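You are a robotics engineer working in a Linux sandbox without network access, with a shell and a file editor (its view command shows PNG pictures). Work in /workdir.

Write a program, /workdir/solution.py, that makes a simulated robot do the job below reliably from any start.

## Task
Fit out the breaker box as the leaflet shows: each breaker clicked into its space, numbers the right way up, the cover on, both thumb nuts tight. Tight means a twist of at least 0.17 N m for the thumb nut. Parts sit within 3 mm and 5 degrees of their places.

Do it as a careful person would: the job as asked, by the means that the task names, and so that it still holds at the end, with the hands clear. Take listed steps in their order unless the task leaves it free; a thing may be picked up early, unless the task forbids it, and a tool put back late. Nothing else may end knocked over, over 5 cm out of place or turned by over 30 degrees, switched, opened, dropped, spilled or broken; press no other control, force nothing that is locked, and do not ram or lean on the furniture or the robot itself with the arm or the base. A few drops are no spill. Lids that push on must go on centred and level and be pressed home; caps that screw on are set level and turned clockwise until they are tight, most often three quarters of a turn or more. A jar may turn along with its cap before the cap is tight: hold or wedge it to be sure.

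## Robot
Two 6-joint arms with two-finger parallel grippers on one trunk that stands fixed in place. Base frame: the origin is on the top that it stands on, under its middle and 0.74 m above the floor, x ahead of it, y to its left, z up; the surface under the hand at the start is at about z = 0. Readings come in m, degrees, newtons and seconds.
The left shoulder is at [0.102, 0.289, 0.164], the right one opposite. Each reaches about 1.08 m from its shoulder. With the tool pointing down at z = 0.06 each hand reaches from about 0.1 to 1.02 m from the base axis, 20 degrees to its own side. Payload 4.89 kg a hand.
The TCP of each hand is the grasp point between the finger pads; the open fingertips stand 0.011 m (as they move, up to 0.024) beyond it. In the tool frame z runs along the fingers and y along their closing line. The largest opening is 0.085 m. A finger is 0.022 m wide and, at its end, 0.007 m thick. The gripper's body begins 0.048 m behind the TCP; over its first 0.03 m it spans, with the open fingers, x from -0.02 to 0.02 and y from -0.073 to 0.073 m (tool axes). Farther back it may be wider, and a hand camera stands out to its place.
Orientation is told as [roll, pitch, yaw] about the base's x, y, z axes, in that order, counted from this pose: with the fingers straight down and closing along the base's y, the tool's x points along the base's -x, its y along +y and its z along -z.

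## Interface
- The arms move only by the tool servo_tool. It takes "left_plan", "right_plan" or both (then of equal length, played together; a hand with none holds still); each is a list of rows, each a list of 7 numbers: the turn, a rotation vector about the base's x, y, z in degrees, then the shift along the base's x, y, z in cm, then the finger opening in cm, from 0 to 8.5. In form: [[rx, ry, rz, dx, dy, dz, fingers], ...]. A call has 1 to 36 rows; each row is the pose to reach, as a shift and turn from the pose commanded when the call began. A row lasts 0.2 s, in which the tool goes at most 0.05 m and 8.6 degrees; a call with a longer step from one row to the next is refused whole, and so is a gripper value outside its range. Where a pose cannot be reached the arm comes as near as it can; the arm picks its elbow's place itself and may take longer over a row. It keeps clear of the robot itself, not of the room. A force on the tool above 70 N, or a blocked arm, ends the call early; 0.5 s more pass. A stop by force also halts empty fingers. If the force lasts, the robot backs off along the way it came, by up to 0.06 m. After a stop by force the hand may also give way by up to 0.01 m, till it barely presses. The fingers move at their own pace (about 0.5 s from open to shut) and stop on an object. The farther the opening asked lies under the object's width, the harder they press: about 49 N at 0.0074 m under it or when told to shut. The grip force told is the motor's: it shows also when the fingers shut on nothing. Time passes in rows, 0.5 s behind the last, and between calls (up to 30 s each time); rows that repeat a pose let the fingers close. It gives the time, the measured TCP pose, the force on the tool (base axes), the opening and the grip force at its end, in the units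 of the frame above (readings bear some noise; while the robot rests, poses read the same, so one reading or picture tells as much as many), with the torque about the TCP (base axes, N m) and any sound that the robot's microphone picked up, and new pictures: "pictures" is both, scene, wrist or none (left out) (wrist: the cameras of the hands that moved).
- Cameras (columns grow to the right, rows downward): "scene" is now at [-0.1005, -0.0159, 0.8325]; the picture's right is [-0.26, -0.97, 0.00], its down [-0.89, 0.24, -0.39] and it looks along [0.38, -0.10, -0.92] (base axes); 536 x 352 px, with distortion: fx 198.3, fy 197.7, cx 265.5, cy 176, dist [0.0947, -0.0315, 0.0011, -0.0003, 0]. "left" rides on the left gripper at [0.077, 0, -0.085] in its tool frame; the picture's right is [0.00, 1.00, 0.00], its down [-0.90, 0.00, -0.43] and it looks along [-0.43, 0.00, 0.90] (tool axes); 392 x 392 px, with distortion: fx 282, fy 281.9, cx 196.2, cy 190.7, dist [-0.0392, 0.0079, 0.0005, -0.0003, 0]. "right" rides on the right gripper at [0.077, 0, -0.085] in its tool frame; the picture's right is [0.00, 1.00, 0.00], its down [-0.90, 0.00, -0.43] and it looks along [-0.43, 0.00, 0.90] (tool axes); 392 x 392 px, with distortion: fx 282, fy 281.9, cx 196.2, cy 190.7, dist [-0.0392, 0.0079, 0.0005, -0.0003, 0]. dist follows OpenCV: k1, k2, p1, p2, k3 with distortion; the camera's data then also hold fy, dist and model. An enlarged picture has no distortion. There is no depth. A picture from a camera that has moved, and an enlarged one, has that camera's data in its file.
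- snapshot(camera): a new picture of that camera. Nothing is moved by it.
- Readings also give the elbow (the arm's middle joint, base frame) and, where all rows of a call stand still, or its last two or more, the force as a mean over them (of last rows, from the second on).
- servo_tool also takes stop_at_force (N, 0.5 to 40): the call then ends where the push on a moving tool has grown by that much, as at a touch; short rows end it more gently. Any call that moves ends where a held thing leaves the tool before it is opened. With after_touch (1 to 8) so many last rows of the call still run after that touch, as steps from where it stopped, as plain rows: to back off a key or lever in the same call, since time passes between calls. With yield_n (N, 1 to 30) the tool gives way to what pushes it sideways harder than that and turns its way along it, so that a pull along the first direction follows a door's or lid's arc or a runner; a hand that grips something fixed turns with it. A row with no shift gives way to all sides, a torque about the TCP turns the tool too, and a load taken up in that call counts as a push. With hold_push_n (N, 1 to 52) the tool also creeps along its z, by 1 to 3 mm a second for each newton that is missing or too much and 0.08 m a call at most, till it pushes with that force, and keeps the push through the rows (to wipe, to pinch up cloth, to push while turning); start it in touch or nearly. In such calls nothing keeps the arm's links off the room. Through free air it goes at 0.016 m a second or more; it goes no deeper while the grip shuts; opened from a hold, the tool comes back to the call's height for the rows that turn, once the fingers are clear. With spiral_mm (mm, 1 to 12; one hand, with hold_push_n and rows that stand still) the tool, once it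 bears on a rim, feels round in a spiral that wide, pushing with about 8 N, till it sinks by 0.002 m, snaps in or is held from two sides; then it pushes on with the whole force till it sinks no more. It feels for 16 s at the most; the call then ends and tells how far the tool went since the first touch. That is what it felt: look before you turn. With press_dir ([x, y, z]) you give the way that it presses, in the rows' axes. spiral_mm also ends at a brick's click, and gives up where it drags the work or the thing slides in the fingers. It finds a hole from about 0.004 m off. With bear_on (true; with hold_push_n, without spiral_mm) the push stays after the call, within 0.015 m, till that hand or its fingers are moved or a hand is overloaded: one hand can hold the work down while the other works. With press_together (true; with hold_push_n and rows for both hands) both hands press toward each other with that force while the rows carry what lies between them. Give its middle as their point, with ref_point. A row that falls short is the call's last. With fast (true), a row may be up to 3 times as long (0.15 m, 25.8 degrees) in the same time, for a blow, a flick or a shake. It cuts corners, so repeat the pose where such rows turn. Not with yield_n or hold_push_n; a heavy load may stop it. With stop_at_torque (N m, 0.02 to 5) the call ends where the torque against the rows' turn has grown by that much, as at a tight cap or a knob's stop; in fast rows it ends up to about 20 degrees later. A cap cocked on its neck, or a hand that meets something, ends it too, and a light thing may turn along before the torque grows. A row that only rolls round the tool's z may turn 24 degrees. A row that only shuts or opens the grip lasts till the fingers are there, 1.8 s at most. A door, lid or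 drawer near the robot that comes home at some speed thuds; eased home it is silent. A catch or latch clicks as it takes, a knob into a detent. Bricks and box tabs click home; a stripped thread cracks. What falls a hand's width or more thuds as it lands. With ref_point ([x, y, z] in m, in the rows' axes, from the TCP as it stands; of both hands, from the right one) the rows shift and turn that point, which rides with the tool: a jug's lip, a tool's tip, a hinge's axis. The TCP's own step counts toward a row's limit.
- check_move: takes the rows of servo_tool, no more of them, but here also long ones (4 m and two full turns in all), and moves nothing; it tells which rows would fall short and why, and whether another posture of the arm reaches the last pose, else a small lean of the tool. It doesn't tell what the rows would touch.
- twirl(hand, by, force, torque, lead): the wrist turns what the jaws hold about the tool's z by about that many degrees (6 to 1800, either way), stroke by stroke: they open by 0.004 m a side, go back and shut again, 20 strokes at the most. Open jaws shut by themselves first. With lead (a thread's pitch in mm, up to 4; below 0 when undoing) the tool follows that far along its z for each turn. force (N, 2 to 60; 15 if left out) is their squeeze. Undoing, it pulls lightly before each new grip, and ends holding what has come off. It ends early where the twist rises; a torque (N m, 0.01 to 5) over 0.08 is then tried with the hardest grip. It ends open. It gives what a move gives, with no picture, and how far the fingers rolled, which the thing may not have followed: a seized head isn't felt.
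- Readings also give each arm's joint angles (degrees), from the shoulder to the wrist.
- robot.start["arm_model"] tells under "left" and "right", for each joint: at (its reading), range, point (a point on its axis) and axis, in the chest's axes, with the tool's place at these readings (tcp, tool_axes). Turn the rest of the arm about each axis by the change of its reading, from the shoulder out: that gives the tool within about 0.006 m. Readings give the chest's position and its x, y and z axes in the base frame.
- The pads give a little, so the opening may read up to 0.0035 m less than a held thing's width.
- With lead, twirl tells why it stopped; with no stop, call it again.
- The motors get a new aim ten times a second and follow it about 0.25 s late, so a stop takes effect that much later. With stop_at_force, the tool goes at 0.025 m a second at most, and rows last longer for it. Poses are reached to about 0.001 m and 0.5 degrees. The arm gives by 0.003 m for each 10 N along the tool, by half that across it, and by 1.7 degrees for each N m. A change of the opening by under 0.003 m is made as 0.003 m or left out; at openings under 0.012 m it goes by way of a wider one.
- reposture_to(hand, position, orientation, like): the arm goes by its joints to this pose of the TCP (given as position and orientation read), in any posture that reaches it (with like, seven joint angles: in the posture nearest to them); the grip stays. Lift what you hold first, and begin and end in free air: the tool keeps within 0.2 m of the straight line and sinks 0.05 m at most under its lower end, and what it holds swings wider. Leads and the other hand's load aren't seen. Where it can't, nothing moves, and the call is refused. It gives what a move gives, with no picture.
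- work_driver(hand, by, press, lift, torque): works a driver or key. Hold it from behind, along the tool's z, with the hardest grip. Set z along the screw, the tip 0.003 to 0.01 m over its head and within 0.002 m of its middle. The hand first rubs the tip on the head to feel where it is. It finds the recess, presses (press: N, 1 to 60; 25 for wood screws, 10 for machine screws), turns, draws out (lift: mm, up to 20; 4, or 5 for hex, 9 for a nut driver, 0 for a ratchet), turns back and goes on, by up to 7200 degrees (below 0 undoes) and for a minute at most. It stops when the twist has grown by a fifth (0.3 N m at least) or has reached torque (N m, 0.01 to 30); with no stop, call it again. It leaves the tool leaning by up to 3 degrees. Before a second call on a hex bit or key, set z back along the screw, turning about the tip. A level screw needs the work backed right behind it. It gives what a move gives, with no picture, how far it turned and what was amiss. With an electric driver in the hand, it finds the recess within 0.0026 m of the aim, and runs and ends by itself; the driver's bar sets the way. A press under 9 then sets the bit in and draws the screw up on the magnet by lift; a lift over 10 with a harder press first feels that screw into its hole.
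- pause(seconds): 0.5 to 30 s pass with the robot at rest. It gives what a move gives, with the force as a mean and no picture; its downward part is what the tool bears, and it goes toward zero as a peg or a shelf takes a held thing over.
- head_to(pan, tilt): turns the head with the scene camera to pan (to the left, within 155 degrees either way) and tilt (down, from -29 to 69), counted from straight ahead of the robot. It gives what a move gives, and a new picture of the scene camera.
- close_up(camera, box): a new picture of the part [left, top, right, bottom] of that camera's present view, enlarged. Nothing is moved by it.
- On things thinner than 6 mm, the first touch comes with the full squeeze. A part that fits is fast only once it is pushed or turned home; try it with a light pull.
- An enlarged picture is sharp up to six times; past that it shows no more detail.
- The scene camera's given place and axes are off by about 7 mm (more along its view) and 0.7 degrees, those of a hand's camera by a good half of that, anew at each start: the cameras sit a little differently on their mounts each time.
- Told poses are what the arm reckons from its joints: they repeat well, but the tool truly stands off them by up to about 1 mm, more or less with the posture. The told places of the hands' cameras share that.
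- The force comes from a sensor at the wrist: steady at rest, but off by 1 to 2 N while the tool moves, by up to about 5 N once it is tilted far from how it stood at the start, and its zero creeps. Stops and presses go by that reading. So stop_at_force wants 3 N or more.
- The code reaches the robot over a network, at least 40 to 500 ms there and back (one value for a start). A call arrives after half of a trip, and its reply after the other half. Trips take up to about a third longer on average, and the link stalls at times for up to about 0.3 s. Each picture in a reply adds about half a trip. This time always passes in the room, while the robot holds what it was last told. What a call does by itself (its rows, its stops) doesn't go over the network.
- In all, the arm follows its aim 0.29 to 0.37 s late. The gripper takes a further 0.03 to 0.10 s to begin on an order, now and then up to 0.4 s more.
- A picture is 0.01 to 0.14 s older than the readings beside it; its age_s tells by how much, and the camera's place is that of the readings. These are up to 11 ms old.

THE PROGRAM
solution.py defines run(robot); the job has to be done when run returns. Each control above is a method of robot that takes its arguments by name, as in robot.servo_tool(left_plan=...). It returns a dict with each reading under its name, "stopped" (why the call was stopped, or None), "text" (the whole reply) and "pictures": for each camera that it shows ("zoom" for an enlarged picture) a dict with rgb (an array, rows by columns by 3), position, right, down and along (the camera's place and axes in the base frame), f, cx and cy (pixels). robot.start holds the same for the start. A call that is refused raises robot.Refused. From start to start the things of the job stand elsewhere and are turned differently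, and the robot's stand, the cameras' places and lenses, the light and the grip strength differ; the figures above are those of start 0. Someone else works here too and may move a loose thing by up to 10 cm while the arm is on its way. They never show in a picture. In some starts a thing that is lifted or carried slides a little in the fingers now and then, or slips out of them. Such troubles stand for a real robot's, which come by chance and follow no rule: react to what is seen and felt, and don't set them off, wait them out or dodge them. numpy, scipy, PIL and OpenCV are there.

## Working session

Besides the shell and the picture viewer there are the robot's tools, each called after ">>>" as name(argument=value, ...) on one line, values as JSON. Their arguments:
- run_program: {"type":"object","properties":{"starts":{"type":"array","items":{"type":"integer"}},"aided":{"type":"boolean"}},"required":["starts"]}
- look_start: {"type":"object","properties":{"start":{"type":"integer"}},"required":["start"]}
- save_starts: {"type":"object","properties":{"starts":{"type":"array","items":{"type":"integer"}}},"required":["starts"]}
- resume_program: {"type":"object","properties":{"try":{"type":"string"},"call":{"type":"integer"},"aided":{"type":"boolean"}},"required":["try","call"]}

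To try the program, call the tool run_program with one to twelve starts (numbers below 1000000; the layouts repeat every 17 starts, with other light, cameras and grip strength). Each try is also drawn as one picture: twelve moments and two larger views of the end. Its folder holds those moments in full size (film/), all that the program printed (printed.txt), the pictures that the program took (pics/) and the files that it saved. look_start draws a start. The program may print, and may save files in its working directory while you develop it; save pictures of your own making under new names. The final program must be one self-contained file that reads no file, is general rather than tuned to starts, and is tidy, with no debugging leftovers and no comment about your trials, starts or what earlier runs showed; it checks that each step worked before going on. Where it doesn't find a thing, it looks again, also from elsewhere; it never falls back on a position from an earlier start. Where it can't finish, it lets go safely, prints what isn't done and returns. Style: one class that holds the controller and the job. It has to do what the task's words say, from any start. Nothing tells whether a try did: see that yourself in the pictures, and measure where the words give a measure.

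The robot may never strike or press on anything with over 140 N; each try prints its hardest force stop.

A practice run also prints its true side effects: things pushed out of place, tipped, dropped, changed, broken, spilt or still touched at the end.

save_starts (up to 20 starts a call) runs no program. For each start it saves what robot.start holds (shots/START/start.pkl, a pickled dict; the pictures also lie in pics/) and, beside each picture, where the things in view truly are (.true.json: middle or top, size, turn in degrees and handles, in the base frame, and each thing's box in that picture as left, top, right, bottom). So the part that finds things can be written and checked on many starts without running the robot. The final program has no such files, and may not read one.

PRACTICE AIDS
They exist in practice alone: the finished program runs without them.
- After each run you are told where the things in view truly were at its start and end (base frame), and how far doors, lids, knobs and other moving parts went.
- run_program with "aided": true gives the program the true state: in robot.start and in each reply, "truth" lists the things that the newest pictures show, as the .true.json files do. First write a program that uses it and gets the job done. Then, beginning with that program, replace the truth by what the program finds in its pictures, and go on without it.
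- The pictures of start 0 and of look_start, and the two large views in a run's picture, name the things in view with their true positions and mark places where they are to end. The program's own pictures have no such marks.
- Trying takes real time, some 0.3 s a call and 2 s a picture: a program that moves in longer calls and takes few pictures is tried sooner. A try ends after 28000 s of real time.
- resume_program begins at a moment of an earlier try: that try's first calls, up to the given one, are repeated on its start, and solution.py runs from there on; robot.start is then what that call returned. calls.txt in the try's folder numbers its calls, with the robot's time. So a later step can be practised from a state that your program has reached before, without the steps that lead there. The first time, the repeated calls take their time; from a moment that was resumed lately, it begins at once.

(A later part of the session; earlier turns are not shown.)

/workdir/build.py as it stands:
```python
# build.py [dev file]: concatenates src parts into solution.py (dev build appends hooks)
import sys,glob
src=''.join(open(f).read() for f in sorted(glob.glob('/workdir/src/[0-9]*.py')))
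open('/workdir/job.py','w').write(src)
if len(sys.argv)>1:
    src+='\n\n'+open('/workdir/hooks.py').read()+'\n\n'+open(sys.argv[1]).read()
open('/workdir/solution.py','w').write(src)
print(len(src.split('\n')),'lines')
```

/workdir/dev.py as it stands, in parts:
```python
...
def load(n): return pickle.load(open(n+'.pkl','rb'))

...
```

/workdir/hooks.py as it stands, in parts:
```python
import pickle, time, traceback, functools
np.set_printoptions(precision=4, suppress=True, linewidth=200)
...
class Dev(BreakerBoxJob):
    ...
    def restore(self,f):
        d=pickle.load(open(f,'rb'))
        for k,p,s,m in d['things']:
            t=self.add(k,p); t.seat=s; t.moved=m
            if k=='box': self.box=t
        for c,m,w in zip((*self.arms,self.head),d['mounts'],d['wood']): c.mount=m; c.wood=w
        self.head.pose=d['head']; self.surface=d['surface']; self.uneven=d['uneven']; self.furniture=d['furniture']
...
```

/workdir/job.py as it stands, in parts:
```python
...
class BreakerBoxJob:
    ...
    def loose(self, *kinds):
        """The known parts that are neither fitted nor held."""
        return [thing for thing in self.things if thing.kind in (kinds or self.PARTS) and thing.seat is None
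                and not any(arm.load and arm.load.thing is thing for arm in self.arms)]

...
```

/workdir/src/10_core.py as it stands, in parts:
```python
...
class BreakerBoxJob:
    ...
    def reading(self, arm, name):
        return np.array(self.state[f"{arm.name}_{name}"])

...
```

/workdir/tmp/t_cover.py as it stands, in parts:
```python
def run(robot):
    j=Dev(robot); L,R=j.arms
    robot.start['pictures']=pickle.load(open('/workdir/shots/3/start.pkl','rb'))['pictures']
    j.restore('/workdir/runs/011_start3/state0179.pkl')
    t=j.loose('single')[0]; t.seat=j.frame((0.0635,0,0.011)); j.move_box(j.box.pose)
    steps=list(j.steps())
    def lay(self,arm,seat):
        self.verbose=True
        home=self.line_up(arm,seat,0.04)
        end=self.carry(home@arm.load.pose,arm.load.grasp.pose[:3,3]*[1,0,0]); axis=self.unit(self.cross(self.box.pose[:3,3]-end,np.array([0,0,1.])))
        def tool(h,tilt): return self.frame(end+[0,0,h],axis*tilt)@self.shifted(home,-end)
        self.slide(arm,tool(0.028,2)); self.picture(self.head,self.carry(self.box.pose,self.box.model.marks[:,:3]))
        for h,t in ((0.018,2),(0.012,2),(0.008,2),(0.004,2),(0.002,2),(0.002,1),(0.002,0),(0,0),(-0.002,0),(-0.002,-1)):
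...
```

```bash
cd /workdir && python - <<'E'
s=open('hooks.py').read()
s=s.replace("def run(robot):","""def resumed(robot,run,state):
    S=pickle.load(open('/workdir/runs/%s/start.pkl'%run,'rb')) if os.path.exists('/workdir/runs/%s/start.pkl'%run) else pickle.load(open('/workdir/shots/%s/start.pkl'%run.split('start')[1],'rb'))
    for k in ('arm_model','pictures'): robot.start[k]=S[k]
    j=Dev(robot); j.restore('/workdir/runs/%s/state%04d.pkl'%(run,state)); j.ncall=state
    for a in j.arms: a.grip=float(j.reading(a,'opening'))
    return j
def run(robot):
    pickle.dump({k:robot.start[k] for k in ('arm_model','pictures')},open('start.pkl','wb'))""").replace("import pickle, time,","import os, pickle, time,")
open('hooks.py','w').write(s)
s=open('tmp/t_cover.py').read()
i=s.index("    j=Dev(robot)"); k=s.index("    t=j.loose('single')")
s=s[:i]+"    j=resumed(robot,'011_start3',179); L,R=j.arms; j.ncall=216\n"+s[k:]
open('tmp/t_cover.py','w').write(s)
E
python build.py tmp/t_cover.py
```

```text
1507 lines
```

>>> resume_program(try="011_start3", call=216)

```text
start 3: the program ran to its end; ended at 458 s after 31 calls; force stops 0; side effects: none; picture: runs/012_start3/film.png
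truly, at the start (base frame, m): breaker box middle [0.264, -0.023, 0.034], turned 144.0 degrees; slotted steel cover middle [0.331, -0.344, 0.036], turned -101.0 degrees; ground-fault breaker middle [0.24, 0.171, 0.044], turned -84.0 degrees; single breaker middle [0.331, 0.348, 0.044], turned -84.0 degrees; ground-fault breaker middle [0.337, 0.291, 0.044], turned -84.0 degrees; single breaker middle [0.384, 0.172, 0.021], turned -74.0 degrees; single breaker middle [0.233, 0.232, 0.044], turned -84.0 degrees; ground-fault breaker middle [0.344, 0.234, 0.044], turned -84.0 degrees; thumb nut middle [0.211, -0.225, 0.017], turned 149.0 degrees; thumb nut middle [0.199, -0.342, 0.017], turned -32.0 degrees; leaflet middle [0.56, -0.05, 0.133], turned -90.0 degrees; cover board middle [0.302, -0.338, 0.012], turned -101.0 degrees; breaker board middle [0.286, 0.257, 0.005], turned -84.0 degrees; work light cord middle [0.819, -0.436, 0.052]
truly, at the end (base frame, m): breaker box middle [0.264, -0.023, 0.034], turned 144.0 degrees; slotted steel cover middle [0.264, -0.024, 0.07], turned 144.0 degrees; ground-fault breaker middle [0.192, 0.029, 0.046], turned 144.0 degrees; single breaker middle [0.233, -0.001, 0.046], turned 143.0 degrees; double breaker middle [0.284, -0.038, 0.046], turned 144.0 degrees; ground-fault breaker middle [0.253, -0.016, 0.046], turned 143.0 degrees; single breaker middle [0.213, 0.014, 0.046], turned 144.0 degrees; single breaker middle [0.315, -0.061, 0.046], turned 144.0 degrees; ground-fault breaker middle [0.335, -0.076, 0.046], turned 144.0 degrees; thumb nut middle [0.211, -0.225, 0.017], turned 149.0 degrees; thumb nut middle [0.199, -0.342, 0.017], turned -32.0 degrees; leaflet middle [0.56, -0.05, 0.133], turned -90.0 degrees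; cover board middle [0.302, -0.338, 0.012], turned -101.0 degrees; breaker board middle [0.286, 0.257, 0.005], turned -84.0 degrees
[247 458s] no hand can take hold of the nut
[247 458s] no hand can take hold of the nut
[247 458s] no hand can take hold of the nut
[247 458s] no hand can take hold of the nut
[247 458s] no hand can take hold of the nut
[247 458s] no hand can take hold of the nut
[247 458s] no hand can take hold of the nut
```

```bash
cd /workdir && ls && cat runs/012_start3/log.txt | tail -80 && wc -l src/*.py
```

```text
__pycache__
build.py
dev.py
hooks.py
job.py
mont.py
off.py
pics
runs
shots
solution.py
src
start0
tmp
[216 408s] === install cover [0.0, 0.0, 55.0] real 1140
[216 408s] plan right cover@[329.0, -344.0, 40.0] tilt 0 w3 lean 0 SEAT cpu 0.0
   refit cover@[331.0, -344.0, 37.0] tilt 0 True 0.97/732 0.97/732 v [1, 2] moved 3.3
   refit nut@[198.0, -343.0, 8.0] tilt 0 True 1.00/60 1.00/60 v [1, 2] moved 3.9
[222 424s] plan right cover@[331.0, -344.0, 37.0] tilt 0 w3 lean 0 SEAT cpu 0.0
   hover 0.98/196 v 3
   load v4 1.00/88 change [0.6, 0.5, 2.1] [-0.8, 0.2, 0.2] vs ideal [0.5, 0.5, 2.0] [-0.8, 0.3, 0.2] open 3.1
      * [229 437s] servo_tool right p [-123.8, -0.3, 123.0] F [-0.2, 0.2, -3.5] T [-0.23, -0.39, -0.01] open 3.1 []
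   load v5 1.00/88 change [0.1, 0.2, 0.2] [-0.4, 0.3, 0.1] vs ideal [0.6, 0.7, 2.2] [-1.2, 0.6, 0.3] open 3.1
   box v5 0.75/208 change [-1.7, -0.9, -0.0] 0.5
      * [231 438s] servo_tool right p [-124.6, 0.3, 110.7] F [-0.0, 0.2, -2.6] T [-0.26, -0.41, 0.01] open 3.1 []
      * [233 441s] servo_tool right p [-124.0, 0.1, 100.1] F [-0.3, 0.6, -3.1] T [-0.16, -0.4, 0.01] open 3.1 []
      * [234 442s] servo_tool right p [-124.7, -0.1, 94.6] F [0.2, 0.1, -2.8] T [-0.27, -0.41, 0.01] open 3.1 []
      * [235 444s] servo_tool right p [-125.0, -0.2, 90.2] F [-0.1, 0.0, -2.7] T [-0.26, -0.37, 0.01] open 3.1 []
      * [236 445s] servo_tool right p [-124.2, -0.4, 85.9] F [0.2, 0.3, -2.9] T [-0.25, -0.44, 0.01] open 3.1 []
      * [237 446s] servo_tool right p [-124.4, -0.2, 84.8] F [-0.1, 0.5, -3.1] T [-0.2, -0.43, 0.0] open 3.1 []
      * [238 447s] servo_tool right p [-124.4, -0.1, 84.7] F [0.3, 0.6, -3.1] T [-0.22, -0.48, 0.01] open 3.1 []
      * [239 448s] servo_tool right p [-123.7, 0.3, 84.8] F [0.1, -0.2, -3.0] T [-0.27, -0.42, -0.05] open 3.1 []
      * [240 450s] servo_tool right p [-123.5, -0.5, 83.1] F [0.7, 0.0, -1.0] T [-0.11, -0.55, 0.04] open 3.1 []
      * [241 451s] servo_tool right p [-123.8, -0.3, 82.9] F [-0.2, 0.6, -2.4] T [-0.13, -0.46, 0.01] open 3.1 ["stopped in row 3 (right hand): the force on the tool changed by as much as was asked; the commanded pose now lies on the row's line, as far along as the tool got"]
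   refit cover@[265.0, -24.0, 71.0] tilt 0 True 0.91/648 0.91/648 v [7, 8] moved 0.5
cover vs seat (array([0.0004, 0.    , 0.0002]), array([ 0.0002,  0.0001, -0.1333]))
[247 458s] === install nut [0.0, 68.0, 57.0] real 1293
[247 458s] MISHAP no hand can take hold of the nut  v 8
[247 458s] MISHAP no hand can take hold of the nut  v 8
[247 458s] MISHAP no hand can take hold of the nut  v 8
[247 458s] MISHAP no hand can take hold of the nut  v 8
[247 458s] MISHAP no hand can take hold of the nut  v 8
[247 458s] MISHAP no hand can take hold of the nut  v 8
[247 458s] MISHAP no hand can take hold of the nut  v 8
Traceback (most recent call last):
  File "solution.py", line 1505, in run
    j.install(*steps[8][1:])
    ~~~~~~~~~^^^^^^^^^^^^^^^
  File "solution.py", line 1454, in install
    return super().install(kind,seats)
           ~~~~~~~~~~~~~~~^^^^^^^^^^^^
  File "solution.py", line 1345, in install
    move = self.plan(self.loose(kind), seats)
  File "solution.py", line 1427, in plan
    t=time.process_time(); m=super().plan(things,seats); T=m.thing.pose@m.grasp.pose
                             ~~~~~~~~~~~~^^^^^^^^^^^^^^
  File "solution.py", line 1174, in plan
    raise RuntimeError(f"no hand can take hold of the {things[0].kind}")
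RuntimeError: no hand can take hold of the nut

  387 src/10_core.py
  155 src/20_models.py
  122 src/30_look.py
  146 src/40_fit.py
  218 src/50_find.py
  146 src/60_grasp.py
  126 src/70_handle.py
   85 src/80_job.py
 1385 total
```

```bash
cd /workdir && cat src/10_core.py
```

```text
"""Fits out a breaker box: seven breakers, the cover and two thumb nuts.

Lengths are in metres unless a name or comment says mm; poses are 4 x 4 matrices in the base frame.
A solid is a rounded cuboid, kept as one row: centre (3), axes (9), half sizes (3), radius (1).
"""
import itertools
from types import SimpleNamespace as Record

import cv2
import numpy as np
from scipy.spatial.transform import Rotation


class BreakerBoxJob:
    """The controller of the two arms, their cameras' geometry, and the job itself."""

    TOOL_DOWN = np.diag([-1.0, 1.0, -1.0, 1.0])
    CAMERA_MOUNT = np.array([[0, -0.90273, -0.43021, 0.077], [1, 0, 0, 0],
                             [0, -0.43021, 0.90273, -0.085], [0, 0, 0, 1]])
    WIDE = 0.085
    ROW_STEP, ROW_TURN, ROWS_PER_CALL = 0.047, 8.2, 34
    TRAVEL_GAP, SELF_GAP, HOVER = 0.018, 0.012, 0.06
    TINTS = ("wood", "grey", "dark", "light", "red", "yellow", "blue", "copper", "brass")
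    SPACES = (("ground-fault", -88.9), ("single", -63.5), ("double", -25.4), ("ground-fault", 12.7),
              ("single", 38.1), ("single", 63.5), ("ground-fault", 88.9))
    BREAKERS = ("double", "ground-fault", "single")
    PARTS = {"double": 1, "ground-fault": 3, "single": 3, "cover": 1, "nut": 2}
    AREAS = {"left": (0.0, 0.58, 0.0, 0.56), "middle": (0.03, 0.6, -0.3, 0.3), "right": (-0.08, 0.52, -0.6, -0.05),
             "far left": (0.3, 0.8, 0.1, 0.7), "far right": (0.3, 0.8, -0.7, -0.1), "near": (-0.2, 0.2, -0.35, 0.35)}

    def __init__(self, robot):
        self.robot = robot
        self.state, self.heard = robot.start, ""
        self.random = np.random.default_rng(0)
        self.arms = [self.make_arm(name) for name in ("left", "right")]
        self.things, self.box, self.surface, self.uneven = [], None, None, []
        self.table = self.blocks([(-2000, 2000, -2000, 2000, -100, 0)])
        self.furniture = self.blocks([(500, 900, -700, -150, 400, 520), (455, 900, -1000, -560, 0, 1200),
                                      (-600, 900, -1400, -1020, 0, 1200)])
        self.mast = np.array([self.capsule((0, 0, 0), (0, 0, 0.12), 0.05), *self.blocks([(-40, 60, -25, 25, 90, 170)]),
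                              self.capsule((-0.03, 0, 0.16), (-0.15, 0, 0.72), 0.035),
                              self.capsule((-0.15, 0, 0.76), (-0.12, 0, 0.87), 0.08)])
        self.setup()

    # ------------------------------------------------------------------ geometry

    @staticmethod
    def frame(shift=(0, 0, 0), turn=(0, 0, 0)):
        """A pose from a shift and a rotation vector in degrees."""
        pose = np.eye(4)
        pose[:3, :3] = cv2.Rodrigues(np.radians(np.array(turn, float)))[0]
        pose[:3, 3] = shift
        return pose

    @staticmethod
    def carry(pose, points):
        return points @ pose[:3, :3].T + pose[:3, 3]

    @staticmethod
    def shifted(pose, shift):
        moved = pose.copy()
        moved[:3, 3] += shift
        return moved

    @staticmethod
    def difference(first, second):
        """The shift and the turn (a rotation vector in degrees) that lead from one pose to another."""
        turn = Rotation.from_matrix(second[:3, :3] @ first[:3, :3].T).as_rotvec(degrees=True)
        return second[:3, 3] - first[:3, 3], turn

    @staticmethod
    def apart(first, second):
        """The distance and the angle in degrees between two poses."""
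        cosine = (np.sum(first[:3, :3] * second[:3, :3]) - 1) / 2
        return np.linalg.norm(first[:3, 3] - second[:3, 3]), np.degrees(np.arccos(min(1.0, max(-1.0, cosine))))

    @staticmethod
    def cross(a, b):
        return a[..., [1, 2, 0]] * b[..., [2, 0, 1]] - a[..., [2, 0, 1]] * b[..., [1, 2, 0]]

    @staticmethod
    def unit(vectors):
        return vectors / (np.linalg.norm(vectors, axis=-1, keepdims=True) + 1e-12)

    @staticmethod
    def blocks(extents):
        """Solids from (x0, x1, y0, y1, z0, z1) in mm."""
        ends = np.array(extents, float).reshape(-1, 3, 2) / 1000
        axes = np.tile(np.eye(3).ravel(), (len(ends), 1))
        return np.column_stack([ends.mean(2), axes, abs(ends[:, :, 1] - ends[:, :, 0]) / 2, np.zeros(len(ends))])

    @staticmethod
    def capsule(start, end, radius):
        half = (np.array(end, float) - start) / 2
        length = np.sqrt(half @ half)
        x, y, z = half / length
        flat = np.hypot(x, y)
        c, s = (x / flat, y / flat) if flat > 1e-6 else (1.0, 0.0)
        return np.array([*(start + half), -s, -z * c, x, c, -z * s, y, 0, flat, z, 0, 0, length, radius])

    def placed(self, pose, solids):
        axes = (pose[:3, :3] @ solids[:, 3:12].reshape(-1, 3, 3)).reshape(-1, 9)
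        return np.column_stack([self.carry(pose, solids[:, :3]), axes, solids[:, 12:]])

    def gap(self, first, second, enough=0.04):
        """The least distance between two sets of solids, told up to `enough`; below zero they overlap."""
        turns = second[:, 3:12].reshape(-1, 3, 3)
        local = (first[None, :, :3] - second[:, None, :3]) @ turns
        coarse = np.linalg.norm(np.maximum(abs(local) - second[:, None, 12:15], 0), axis=2)
        j, i = np.nonzero(coarse - second[:, 15:] - np.linalg.norm(first[:, 12:15], axis=1) - first[:, 15] < enough)
        if not len(i):
            return enough
        axes = np.swapaxes(first[i, 3:12].reshape(-1, 3, 3), 1, 2) @ turns[j]
        centre, own, other = local[j, i][:, None], first[i, None, 12:15], second[j, None, 12:15]
        back = np.swapaxes(axes, 1, 2)
        point = centre
        for _ in range(4):
            point = centre + np.clip((np.clip(point, -other, other) - centre) @ back, -own, own) @ axes
        crossed = self.cross(axes[:, :, None], np.eye(3)).reshape(-1, 9, 3)
        ways = self.unit(np.concatenate([np.broadcast_to(np.eye(3), axes.shape), axes, crossed,
                                         point - np.clip(point, -other, other)], axis=1))
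        spread = (abs(ways @ back) * own).sum(2) + (abs(ways) * other).sum(2)
        spans = np.where(abs(ways).max(2) > 0.5, abs((ways * centre).sum(2)) - spread, -1.0)
        return min(enough, (spans.max(1) - first[i, 15] - second[j, 15]).min())

    # ------------------------------------------------------------------ the arms

    def make_arm(self, name):
        model = self.state["arm_model"][name]
        chest = np.array(self.state["chest position"])
        points, axes = np.array(model["point"]) + chest, np.array(model["axis"])
        arm = Record(name=name, base=points[0], side=np.sign(axes[0, 2]), grip=self.WIDE, load=None,
                     mount=self.CAMERA_MOUNT.copy(), wood=None)
        arm.upper = np.linalg.norm(np.cross(points[3] - points[1], axes[1]))
        arm.fore = np.linalg.norm(np.cross(points[4] - points[3], axes[1]))
        arm.offsets = [(points[i] - points[0]) @ axes[1] for i in (1, 3, 5)]
        arm.wrist = abs((points[6] - points[5]) @ axes[5])
        arm.hand = (np.array(model["tcp"]) + chest - points[5]) @ np.array(model["tool_axes"])[2]
        arm.limits = np.radians(np.array(model["range"])[[0, 1, 3, 4, 5, 6]] + [3, -3])
        arm.limits[2, 0], arm.limits[4] = np.radians(20), np.radians([22, 158])
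        arm.aim = self.tool(arm)
        return arm

    def reading(self, arm, name):
        return np.array(self.state[f"{arm.name}_{name}"])

    def tool(self, arm):
        pose = self.frame(self.reading(arm, "position"))
        pose[:3, :3] = Rotation.from_euler("xyz", self.reading(arm, "orientation"), degrees=True).as_matrix()
        return pose @ self.TOOL_DOWN

    def angles(self, arm):
        return np.radians(self.reading(arm, "joint angles")[[0, 1, 3, 4, 5, 6]])

    def other(self, arm):
        return self.arms[arm is self.arms[0]]

    def forward(self, arm, angles):
        """The tool's pose, and the arm's skeleton: its sideways axis, the elbow and the two wrist points."""
        heading = arm.side * angles[0]
        out = np.array([np.cos(heading), np.sin(heading), 0])
        across, up = np.array([-out[1], out[0], 0]), np.array([0, 0, 1.0])
        leans = (angles[1], angles[1] + angles[2], angles[1] + angles[2] - angles[3] + np.pi / 2)
        upper, fore, wrist = (np.cos(lean) * up + np.sin(lean) * out for lean in leans)
        elbow = arm.base + arm.upper * upper
        knuckle = elbow + arm.fore * fore
        centre = knuckle + arm.offsets[2] * across + arm.wrist * wrist
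        z = np.sin(angles[4]) * self.cross(across, wrist) + arm.side * np.cos(angles[4]) * across
        x = -np.cos(angles[5]) * wrist - np.sin(arm.side * angles[5]) * self.cross(z, wrist)
        pose = np.eye(4)
        pose[:3] = np.column_stack([x, self.cross(z, x), z, centre + arm.hand * z])
        return pose, (across, elbow, knuckle, centre)

    def inverse(self, arm, pose):
        """The joint angles for a tool pose, elbow up and clear of limits and singular postures, or None."""
        z = pose[:3, 2]
        centre = pose[:3, 3] - arm.hand * z - arm.base
        radius = np.hypot(centre[0], centre[1])
        if radius < np.hypot(arm.offsets[2], 0.09):
            return None
        heading = np.arctan2(centre[1], centre[0]) - np.arcsin(arm.offsets[2] / radius)
        out = np.array([np.cos(heading), np.sin(heading), 0])
        across = np.array([-out[1], out[0], 0])
        wrist = self.unit(self.cross(z, across))
        knuckle = centre - arm.wrist * wrist
        reach, height = knuckle @ out, knuckle[2]
        cosine = (reach ** 2 + height ** 2 - arm.upper ** 2 - arm.fore ** 2) / (2 * arm.upper * arm.fore)
        if abs(cosine) > 1:
            return None
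        elbow = np.arccos(cosine)
        shoulder = np.arctan2(reach, height) - np.arctan2(arm.fore * np.sin(elbow), arm.upper + arm.fore * cosine)
        lean = np.arctan2(-wrist[2], wrist @ out) + np.pi / 2
        angles = np.array([arm.side * ((heading + np.pi) % (2 * np.pi) - np.pi), shoulder, elbow,
                           shoulder + elbow + np.pi / 2 - lean,
                           np.arctan2(z @ self.cross(across, wrist), arm.side * z @ across),
                           arm.side * np.arctan2(-pose[:3, 0] @ self.cross(z, wrist), -pose[:3, 0] @ wrist)])
        return angles if ((angles > arm.limits[:, 0]) & (angles < arm.limits[:, 1])).all() else None

    def links(self, arm, angles):
        """The tool's pose and the arm's solids: column, shoulder, upper arm, elbow, forearm and four at the wrist."""
        pose, (across, elbow, knuckle, centre) = self.forward(arm, angles)
        inward, z = across * arm.side, pose[:3, 2]
        upper, middle, outer = (offset * across for offset in arm.offsets)
        return pose, np.array([
            self.capsule(arm.base * [1, 1, 0], arm.base + [0, 0, 0.02], 0.065),
            self.capsule(arm.base + 0.04 * inward, arm.base + 0.16 * inward, 0.06),
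            self.capsule(arm.base + upper, elbow + upper, 0.052),
            self.capsule(elbow + 0.03 * inward, elbow + 0.15 * inward, 0.06),
            self.capsule(elbow + middle, knuckle + middle, 0.04),
            self.capsule(knuckle - 0.015 * inward, knuckle + outer, 0.042),
            self.capsule(knuckle + outer, centre, 0.042),
            self.capsule(centre - 0.02 * z, centre + 0.1 * z, 0.042),
            self.capsule(centre + 0.1 * z, centre + 0.14 * z, 0.043)])

    @staticmethod
    def fingertip(opening):
        """How far the fingertips stand beyond the TCP at this opening."""
        return 0.011 + np.sqrt(0.05715 ** 2 - (opening / 2 - 0.005) ** 2) - 0.04313

    def gripper(self, opening):
        """The fingers, their linkage and the camera as solids in the tool's frame."""
        half, tip = opening * 500, self.fingertip(opening) * 1000
        finger = [(-11, 11, half, half + 7.5, tip - 38, tip), (-11, 11, half, half + 14, tip - 40, tip - 20),
                  (-19, 19, half, half + 22, tip - 55, tip - 37), (-14, 14, half, half + 31, tip - 62, tip - 44),
                  (-19, 19, 0, max(half + 31, 52), -70, -46)]
        mirrored = [(a, b, -c, -d, e, f) for a, b, c, d, e, f in finger]
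        solids = self.blocks(finger + mirrored + [(-20, 20, -73, 73, -100, -60), (30, 105, -25, 25, -125, -70)])
        solids[-2:, 15] = 0.006
        return solids

    def obstacles(self, *without):
        """The solids of the table, the furniture and all known things but those named or held."""
        left_out = [*without, *(arm.load.thing for arm in self.arms if arm.load)]
        return np.vstack([self.table, self.furniture] + [
            self.placed(thing.pose, thing.model.solids) for thing in self.things
            if not any(thing is other for other in left_out)])

    def body(self, arm, angles=None):
        pose, links = self.links(arm, self.angles(arm) if angles is None else angles)
        return np.vstack([links, self.placed(pose, self.gripper(self.WIDE))])

    def parked_body(self, arm):
        return self.body(arm, self.parking(arm))

    def room(self, arm, angles, opening, obstacles, held=None, neighbour=None):
        """The gaps of a posture: of hand and load from the obstacles, and of the arm from them and from the robot."""
        pose, links = self.links(arm, angles)
        hand = self.placed(pose, self.gripper(opening))
        if held is not None:
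            hand = np.vstack([hand, self.placed(pose, held)])
        neighbour = self.body(self.other(arm)) if neighbour is None else neighbour
        own = min(self.gap(links[1:], obstacles),
                  self.gap(np.vstack([links[1:], hand]), np.vstack([self.mast, neighbour])),
                  self.gap(np.vstack([links[5:], hand]), links[:3]), self.gap(np.vstack([links[8:], hand]), links[3:5]))
        return self.gap(hand, obstacles), own

    def parking(self, arm):
        """The posture in which an arm waits behind the work, out of the other's way."""
        return np.radians([-155, -27, 122, 95, 90, 0])

    # ------------------------------------------------------------------ moving

    def call(self, name, **arguments):
        reply = getattr(self.robot, name)(**arguments)
        if "left_position" in reply:
            self.state = reply
        self.heard += "".join(line for line in reply["text"].splitlines() if "heard" in line)
        return reply

    def play(self, arm, poses, **options):
        """Sends tool poses as rows. Tells why the arm ended early, or None if it came through."""
        while poses:
            rows = []
            for pose in poses[:self.ROWS_PER_CALL]:
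                shift, turn = self.difference(arm.aim, pose)
                if np.linalg.norm(turn) > 168:
                    break
                rows.append([float(value) for value in (*turn, *(shift * 100), arm.grip * 100)])
            reply = self.call("servo_tool", **{f"{arm.name}_plan": rows}, **options)
            arm.aim, poses = poses[len(rows) - 1], poses[len(rows):]
            if reply["stopped"] or "out of reach" in reply["text"]:
                arm.aim = self.tool(arm)
                return reply["stopped"] or "out of reach"
        return None

    def line(self, start, goal, step):
        shift, turn = self.difference(start, goal)
        count = int(max(np.linalg.norm(shift) / step, np.linalg.norm(turn) / self.ROW_TURN)) + 1
        rotation = self.shifted(start, -start[:3, 3])
        return [self.frame(start[:3, 3] + shift * part, turn * part) @ rotation
                for part in np.arange(1, count + 1) / count]

    def slide(self, arm, goal, step=0.03, **options):
        """Moves the tool along a straight line."""
        return self.play(arm, self.line(arm.aim, goal, step) + [goal], **options)

    def set_grip(self, arm, opening):
        arm.grip = min(self.WIDE, max(0.0, opening))
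        self.play(arm, [arm.aim] * 2)

    def sweep(self, arm, start, goal):
        """Postures along a straight joint move, each no more than a row from the one before."""
        count = int(np.degrees(abs(goal - start).max()) / self.ROW_TURN) + 1
        while True:
            postures = np.linspace(start, goal, count + 1)
            poses = [self.forward(arm, angles)[0] for angles in postures]
            excess = (np.array([self.apart(*pair) for pair in zip(poses, poses[1:])])
                      / (self.ROW_STEP, self.ROW_TURN)).max()
            if excess <= 1:
                return list(zip(postures[1:], poses[1:]))
            count = int(count * excess) + 1

    def route(self, arm, goal):
        """Postures to pass on a free way to the goal posture, or None."""
        obstacles, neighbour = self.obstacles(), self.body(self.other(arm))
        held = self.placed(arm.load.pose, arm.load.thing.model.solids) if arm.load else None
        opening = float(self.reading(arm, "opening")) if arm.load else arm.grip
        start = self.angles(arm)

        def gaps(angles):
            return np.array(self.room(arm, angles, opening, obstacles, held, neighbour))

        def free(first, second):
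            needed = np.minimum((self.TRAVEL_GAP, self.SELF_GAP), np.minimum(gaps(first), gaps(second)) - 0.002)
            postures = np.linspace(first, second, int(np.degrees(abs(second - first).max()) / 3) + 3)[1:-1]
            return all((gaps(angles) >= needed).all() for angles in self.random.permutation(postures))

        def moved(angles, shift):
            return self.inverse(arm, self.shifted(self.forward(arm, angles)[0], shift))

        def length(way):
            places = np.array([self.forward(arm, angles)[0][:3, 3] for angles in way])
            steps = np.linalg.norm(np.diff(places, axis=0), axis=1) + 0.15 * abs(np.diff(way, axis=0)).max(1)
            return steps.sum() + (3 * places[:, 2].max() if arm.load else 0)

        def ways():
            for up, down in itertools.product((0, 0.025, 0.05, 0.09), repeat=2):
                yield [moved(start, (0, 0, up))] * (up > 0) + [moved(goal, (0, 0, down))] * (down > 0)

        def detours(width):
            for _ in range(300):
                first, last = (moved(end, (0, 0, self.random.choice((0, 0.03, 0.06)) * width)) for end in (start, goal))
                share = np.clip(self.random.uniform(0.2, 0.8) + self.random.normal(0, 0.05 * width, 6), 0, 1)
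                if first is not None and last is not None:
                    middle = first + share * (last - first)
                    middle[5] = first[5] + self.random.uniform() * (last[5] - first[5])
                    if width > 1 and self.random.uniform() < 0.5:
                        middle[1:5] = self.parking(arm)[1:5]
                    yield [first, moved(middle, self.random.normal(0, (0.07, 0.07, 0.015 * width))), last]

        for choices in (itertools.chain(ways(), detours(1)), detours(3)):
            whole = [[start, *stops, goal] for stops in choices if all(angles is not None for angles in stops)]
            for way in sorted(whole, key=length):
                way = way[:1] + [second for first, second in zip(way, way[1:]) if abs(second - first).max() > 1e-4]
                if all(gaps(angles).min() > 0 for angles in way[1:-1]) and all(map(free, way, way[1:])):
                    return way
        return None

    def travel(self, arm, goal):
        """Takes the arm through free air to a posture; the other arm is parked first."""
        other = self.other(arm)
        if goal is not None and not self.parked(other) and not np.allclose(goal, self.parking(arm)):
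            self.park(other)
        way = None if goal is None else self.route(arm, goal)
        if way is None:
            raise RuntimeError(f"the {arm.name} arm has no free way")
        poses = []
        for first, second in zip(way, way[1:]):
            poses += [pose for _, pose in self.sweep(arm, first, second)]
            poses.append(poses[-1])
        arm.aim = self.tool(arm) if self.apart(arm.aim, self.tool(arm))[0] > 0.003 else arm.aim
        stop = self.play(arm, self.line(arm.aim, poses[0], self.ROW_STEP) + poses[1:]) if poses else None
        if stop:
            raise RuntimeError(f"the {arm.name} arm stopped on its way: {stop}")

    def parked(self, arm):
        return abs(self.angles(arm) - self.parking(arm)).max() < 0.1

    def park(self, arm):
        if not self.parked(arm):
            self.travel(arm, self.parking(arm))

    def draw_in(self, arm):
        """Pulls a hand straight back toward its own base, over things that have not been seen yet."""
        out = (arm.aim[:3, 3] - arm.base) * [1, 1, 0]
        back = self.unit(out) * max(0.0, np.linalg.norm(out) - 0.33)
        self.slide(arm, self.shifted(arm.aim, -back + [0, 0, max(0.0, 0.29 - arm.aim[2, 3])]), step=0.04)
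```

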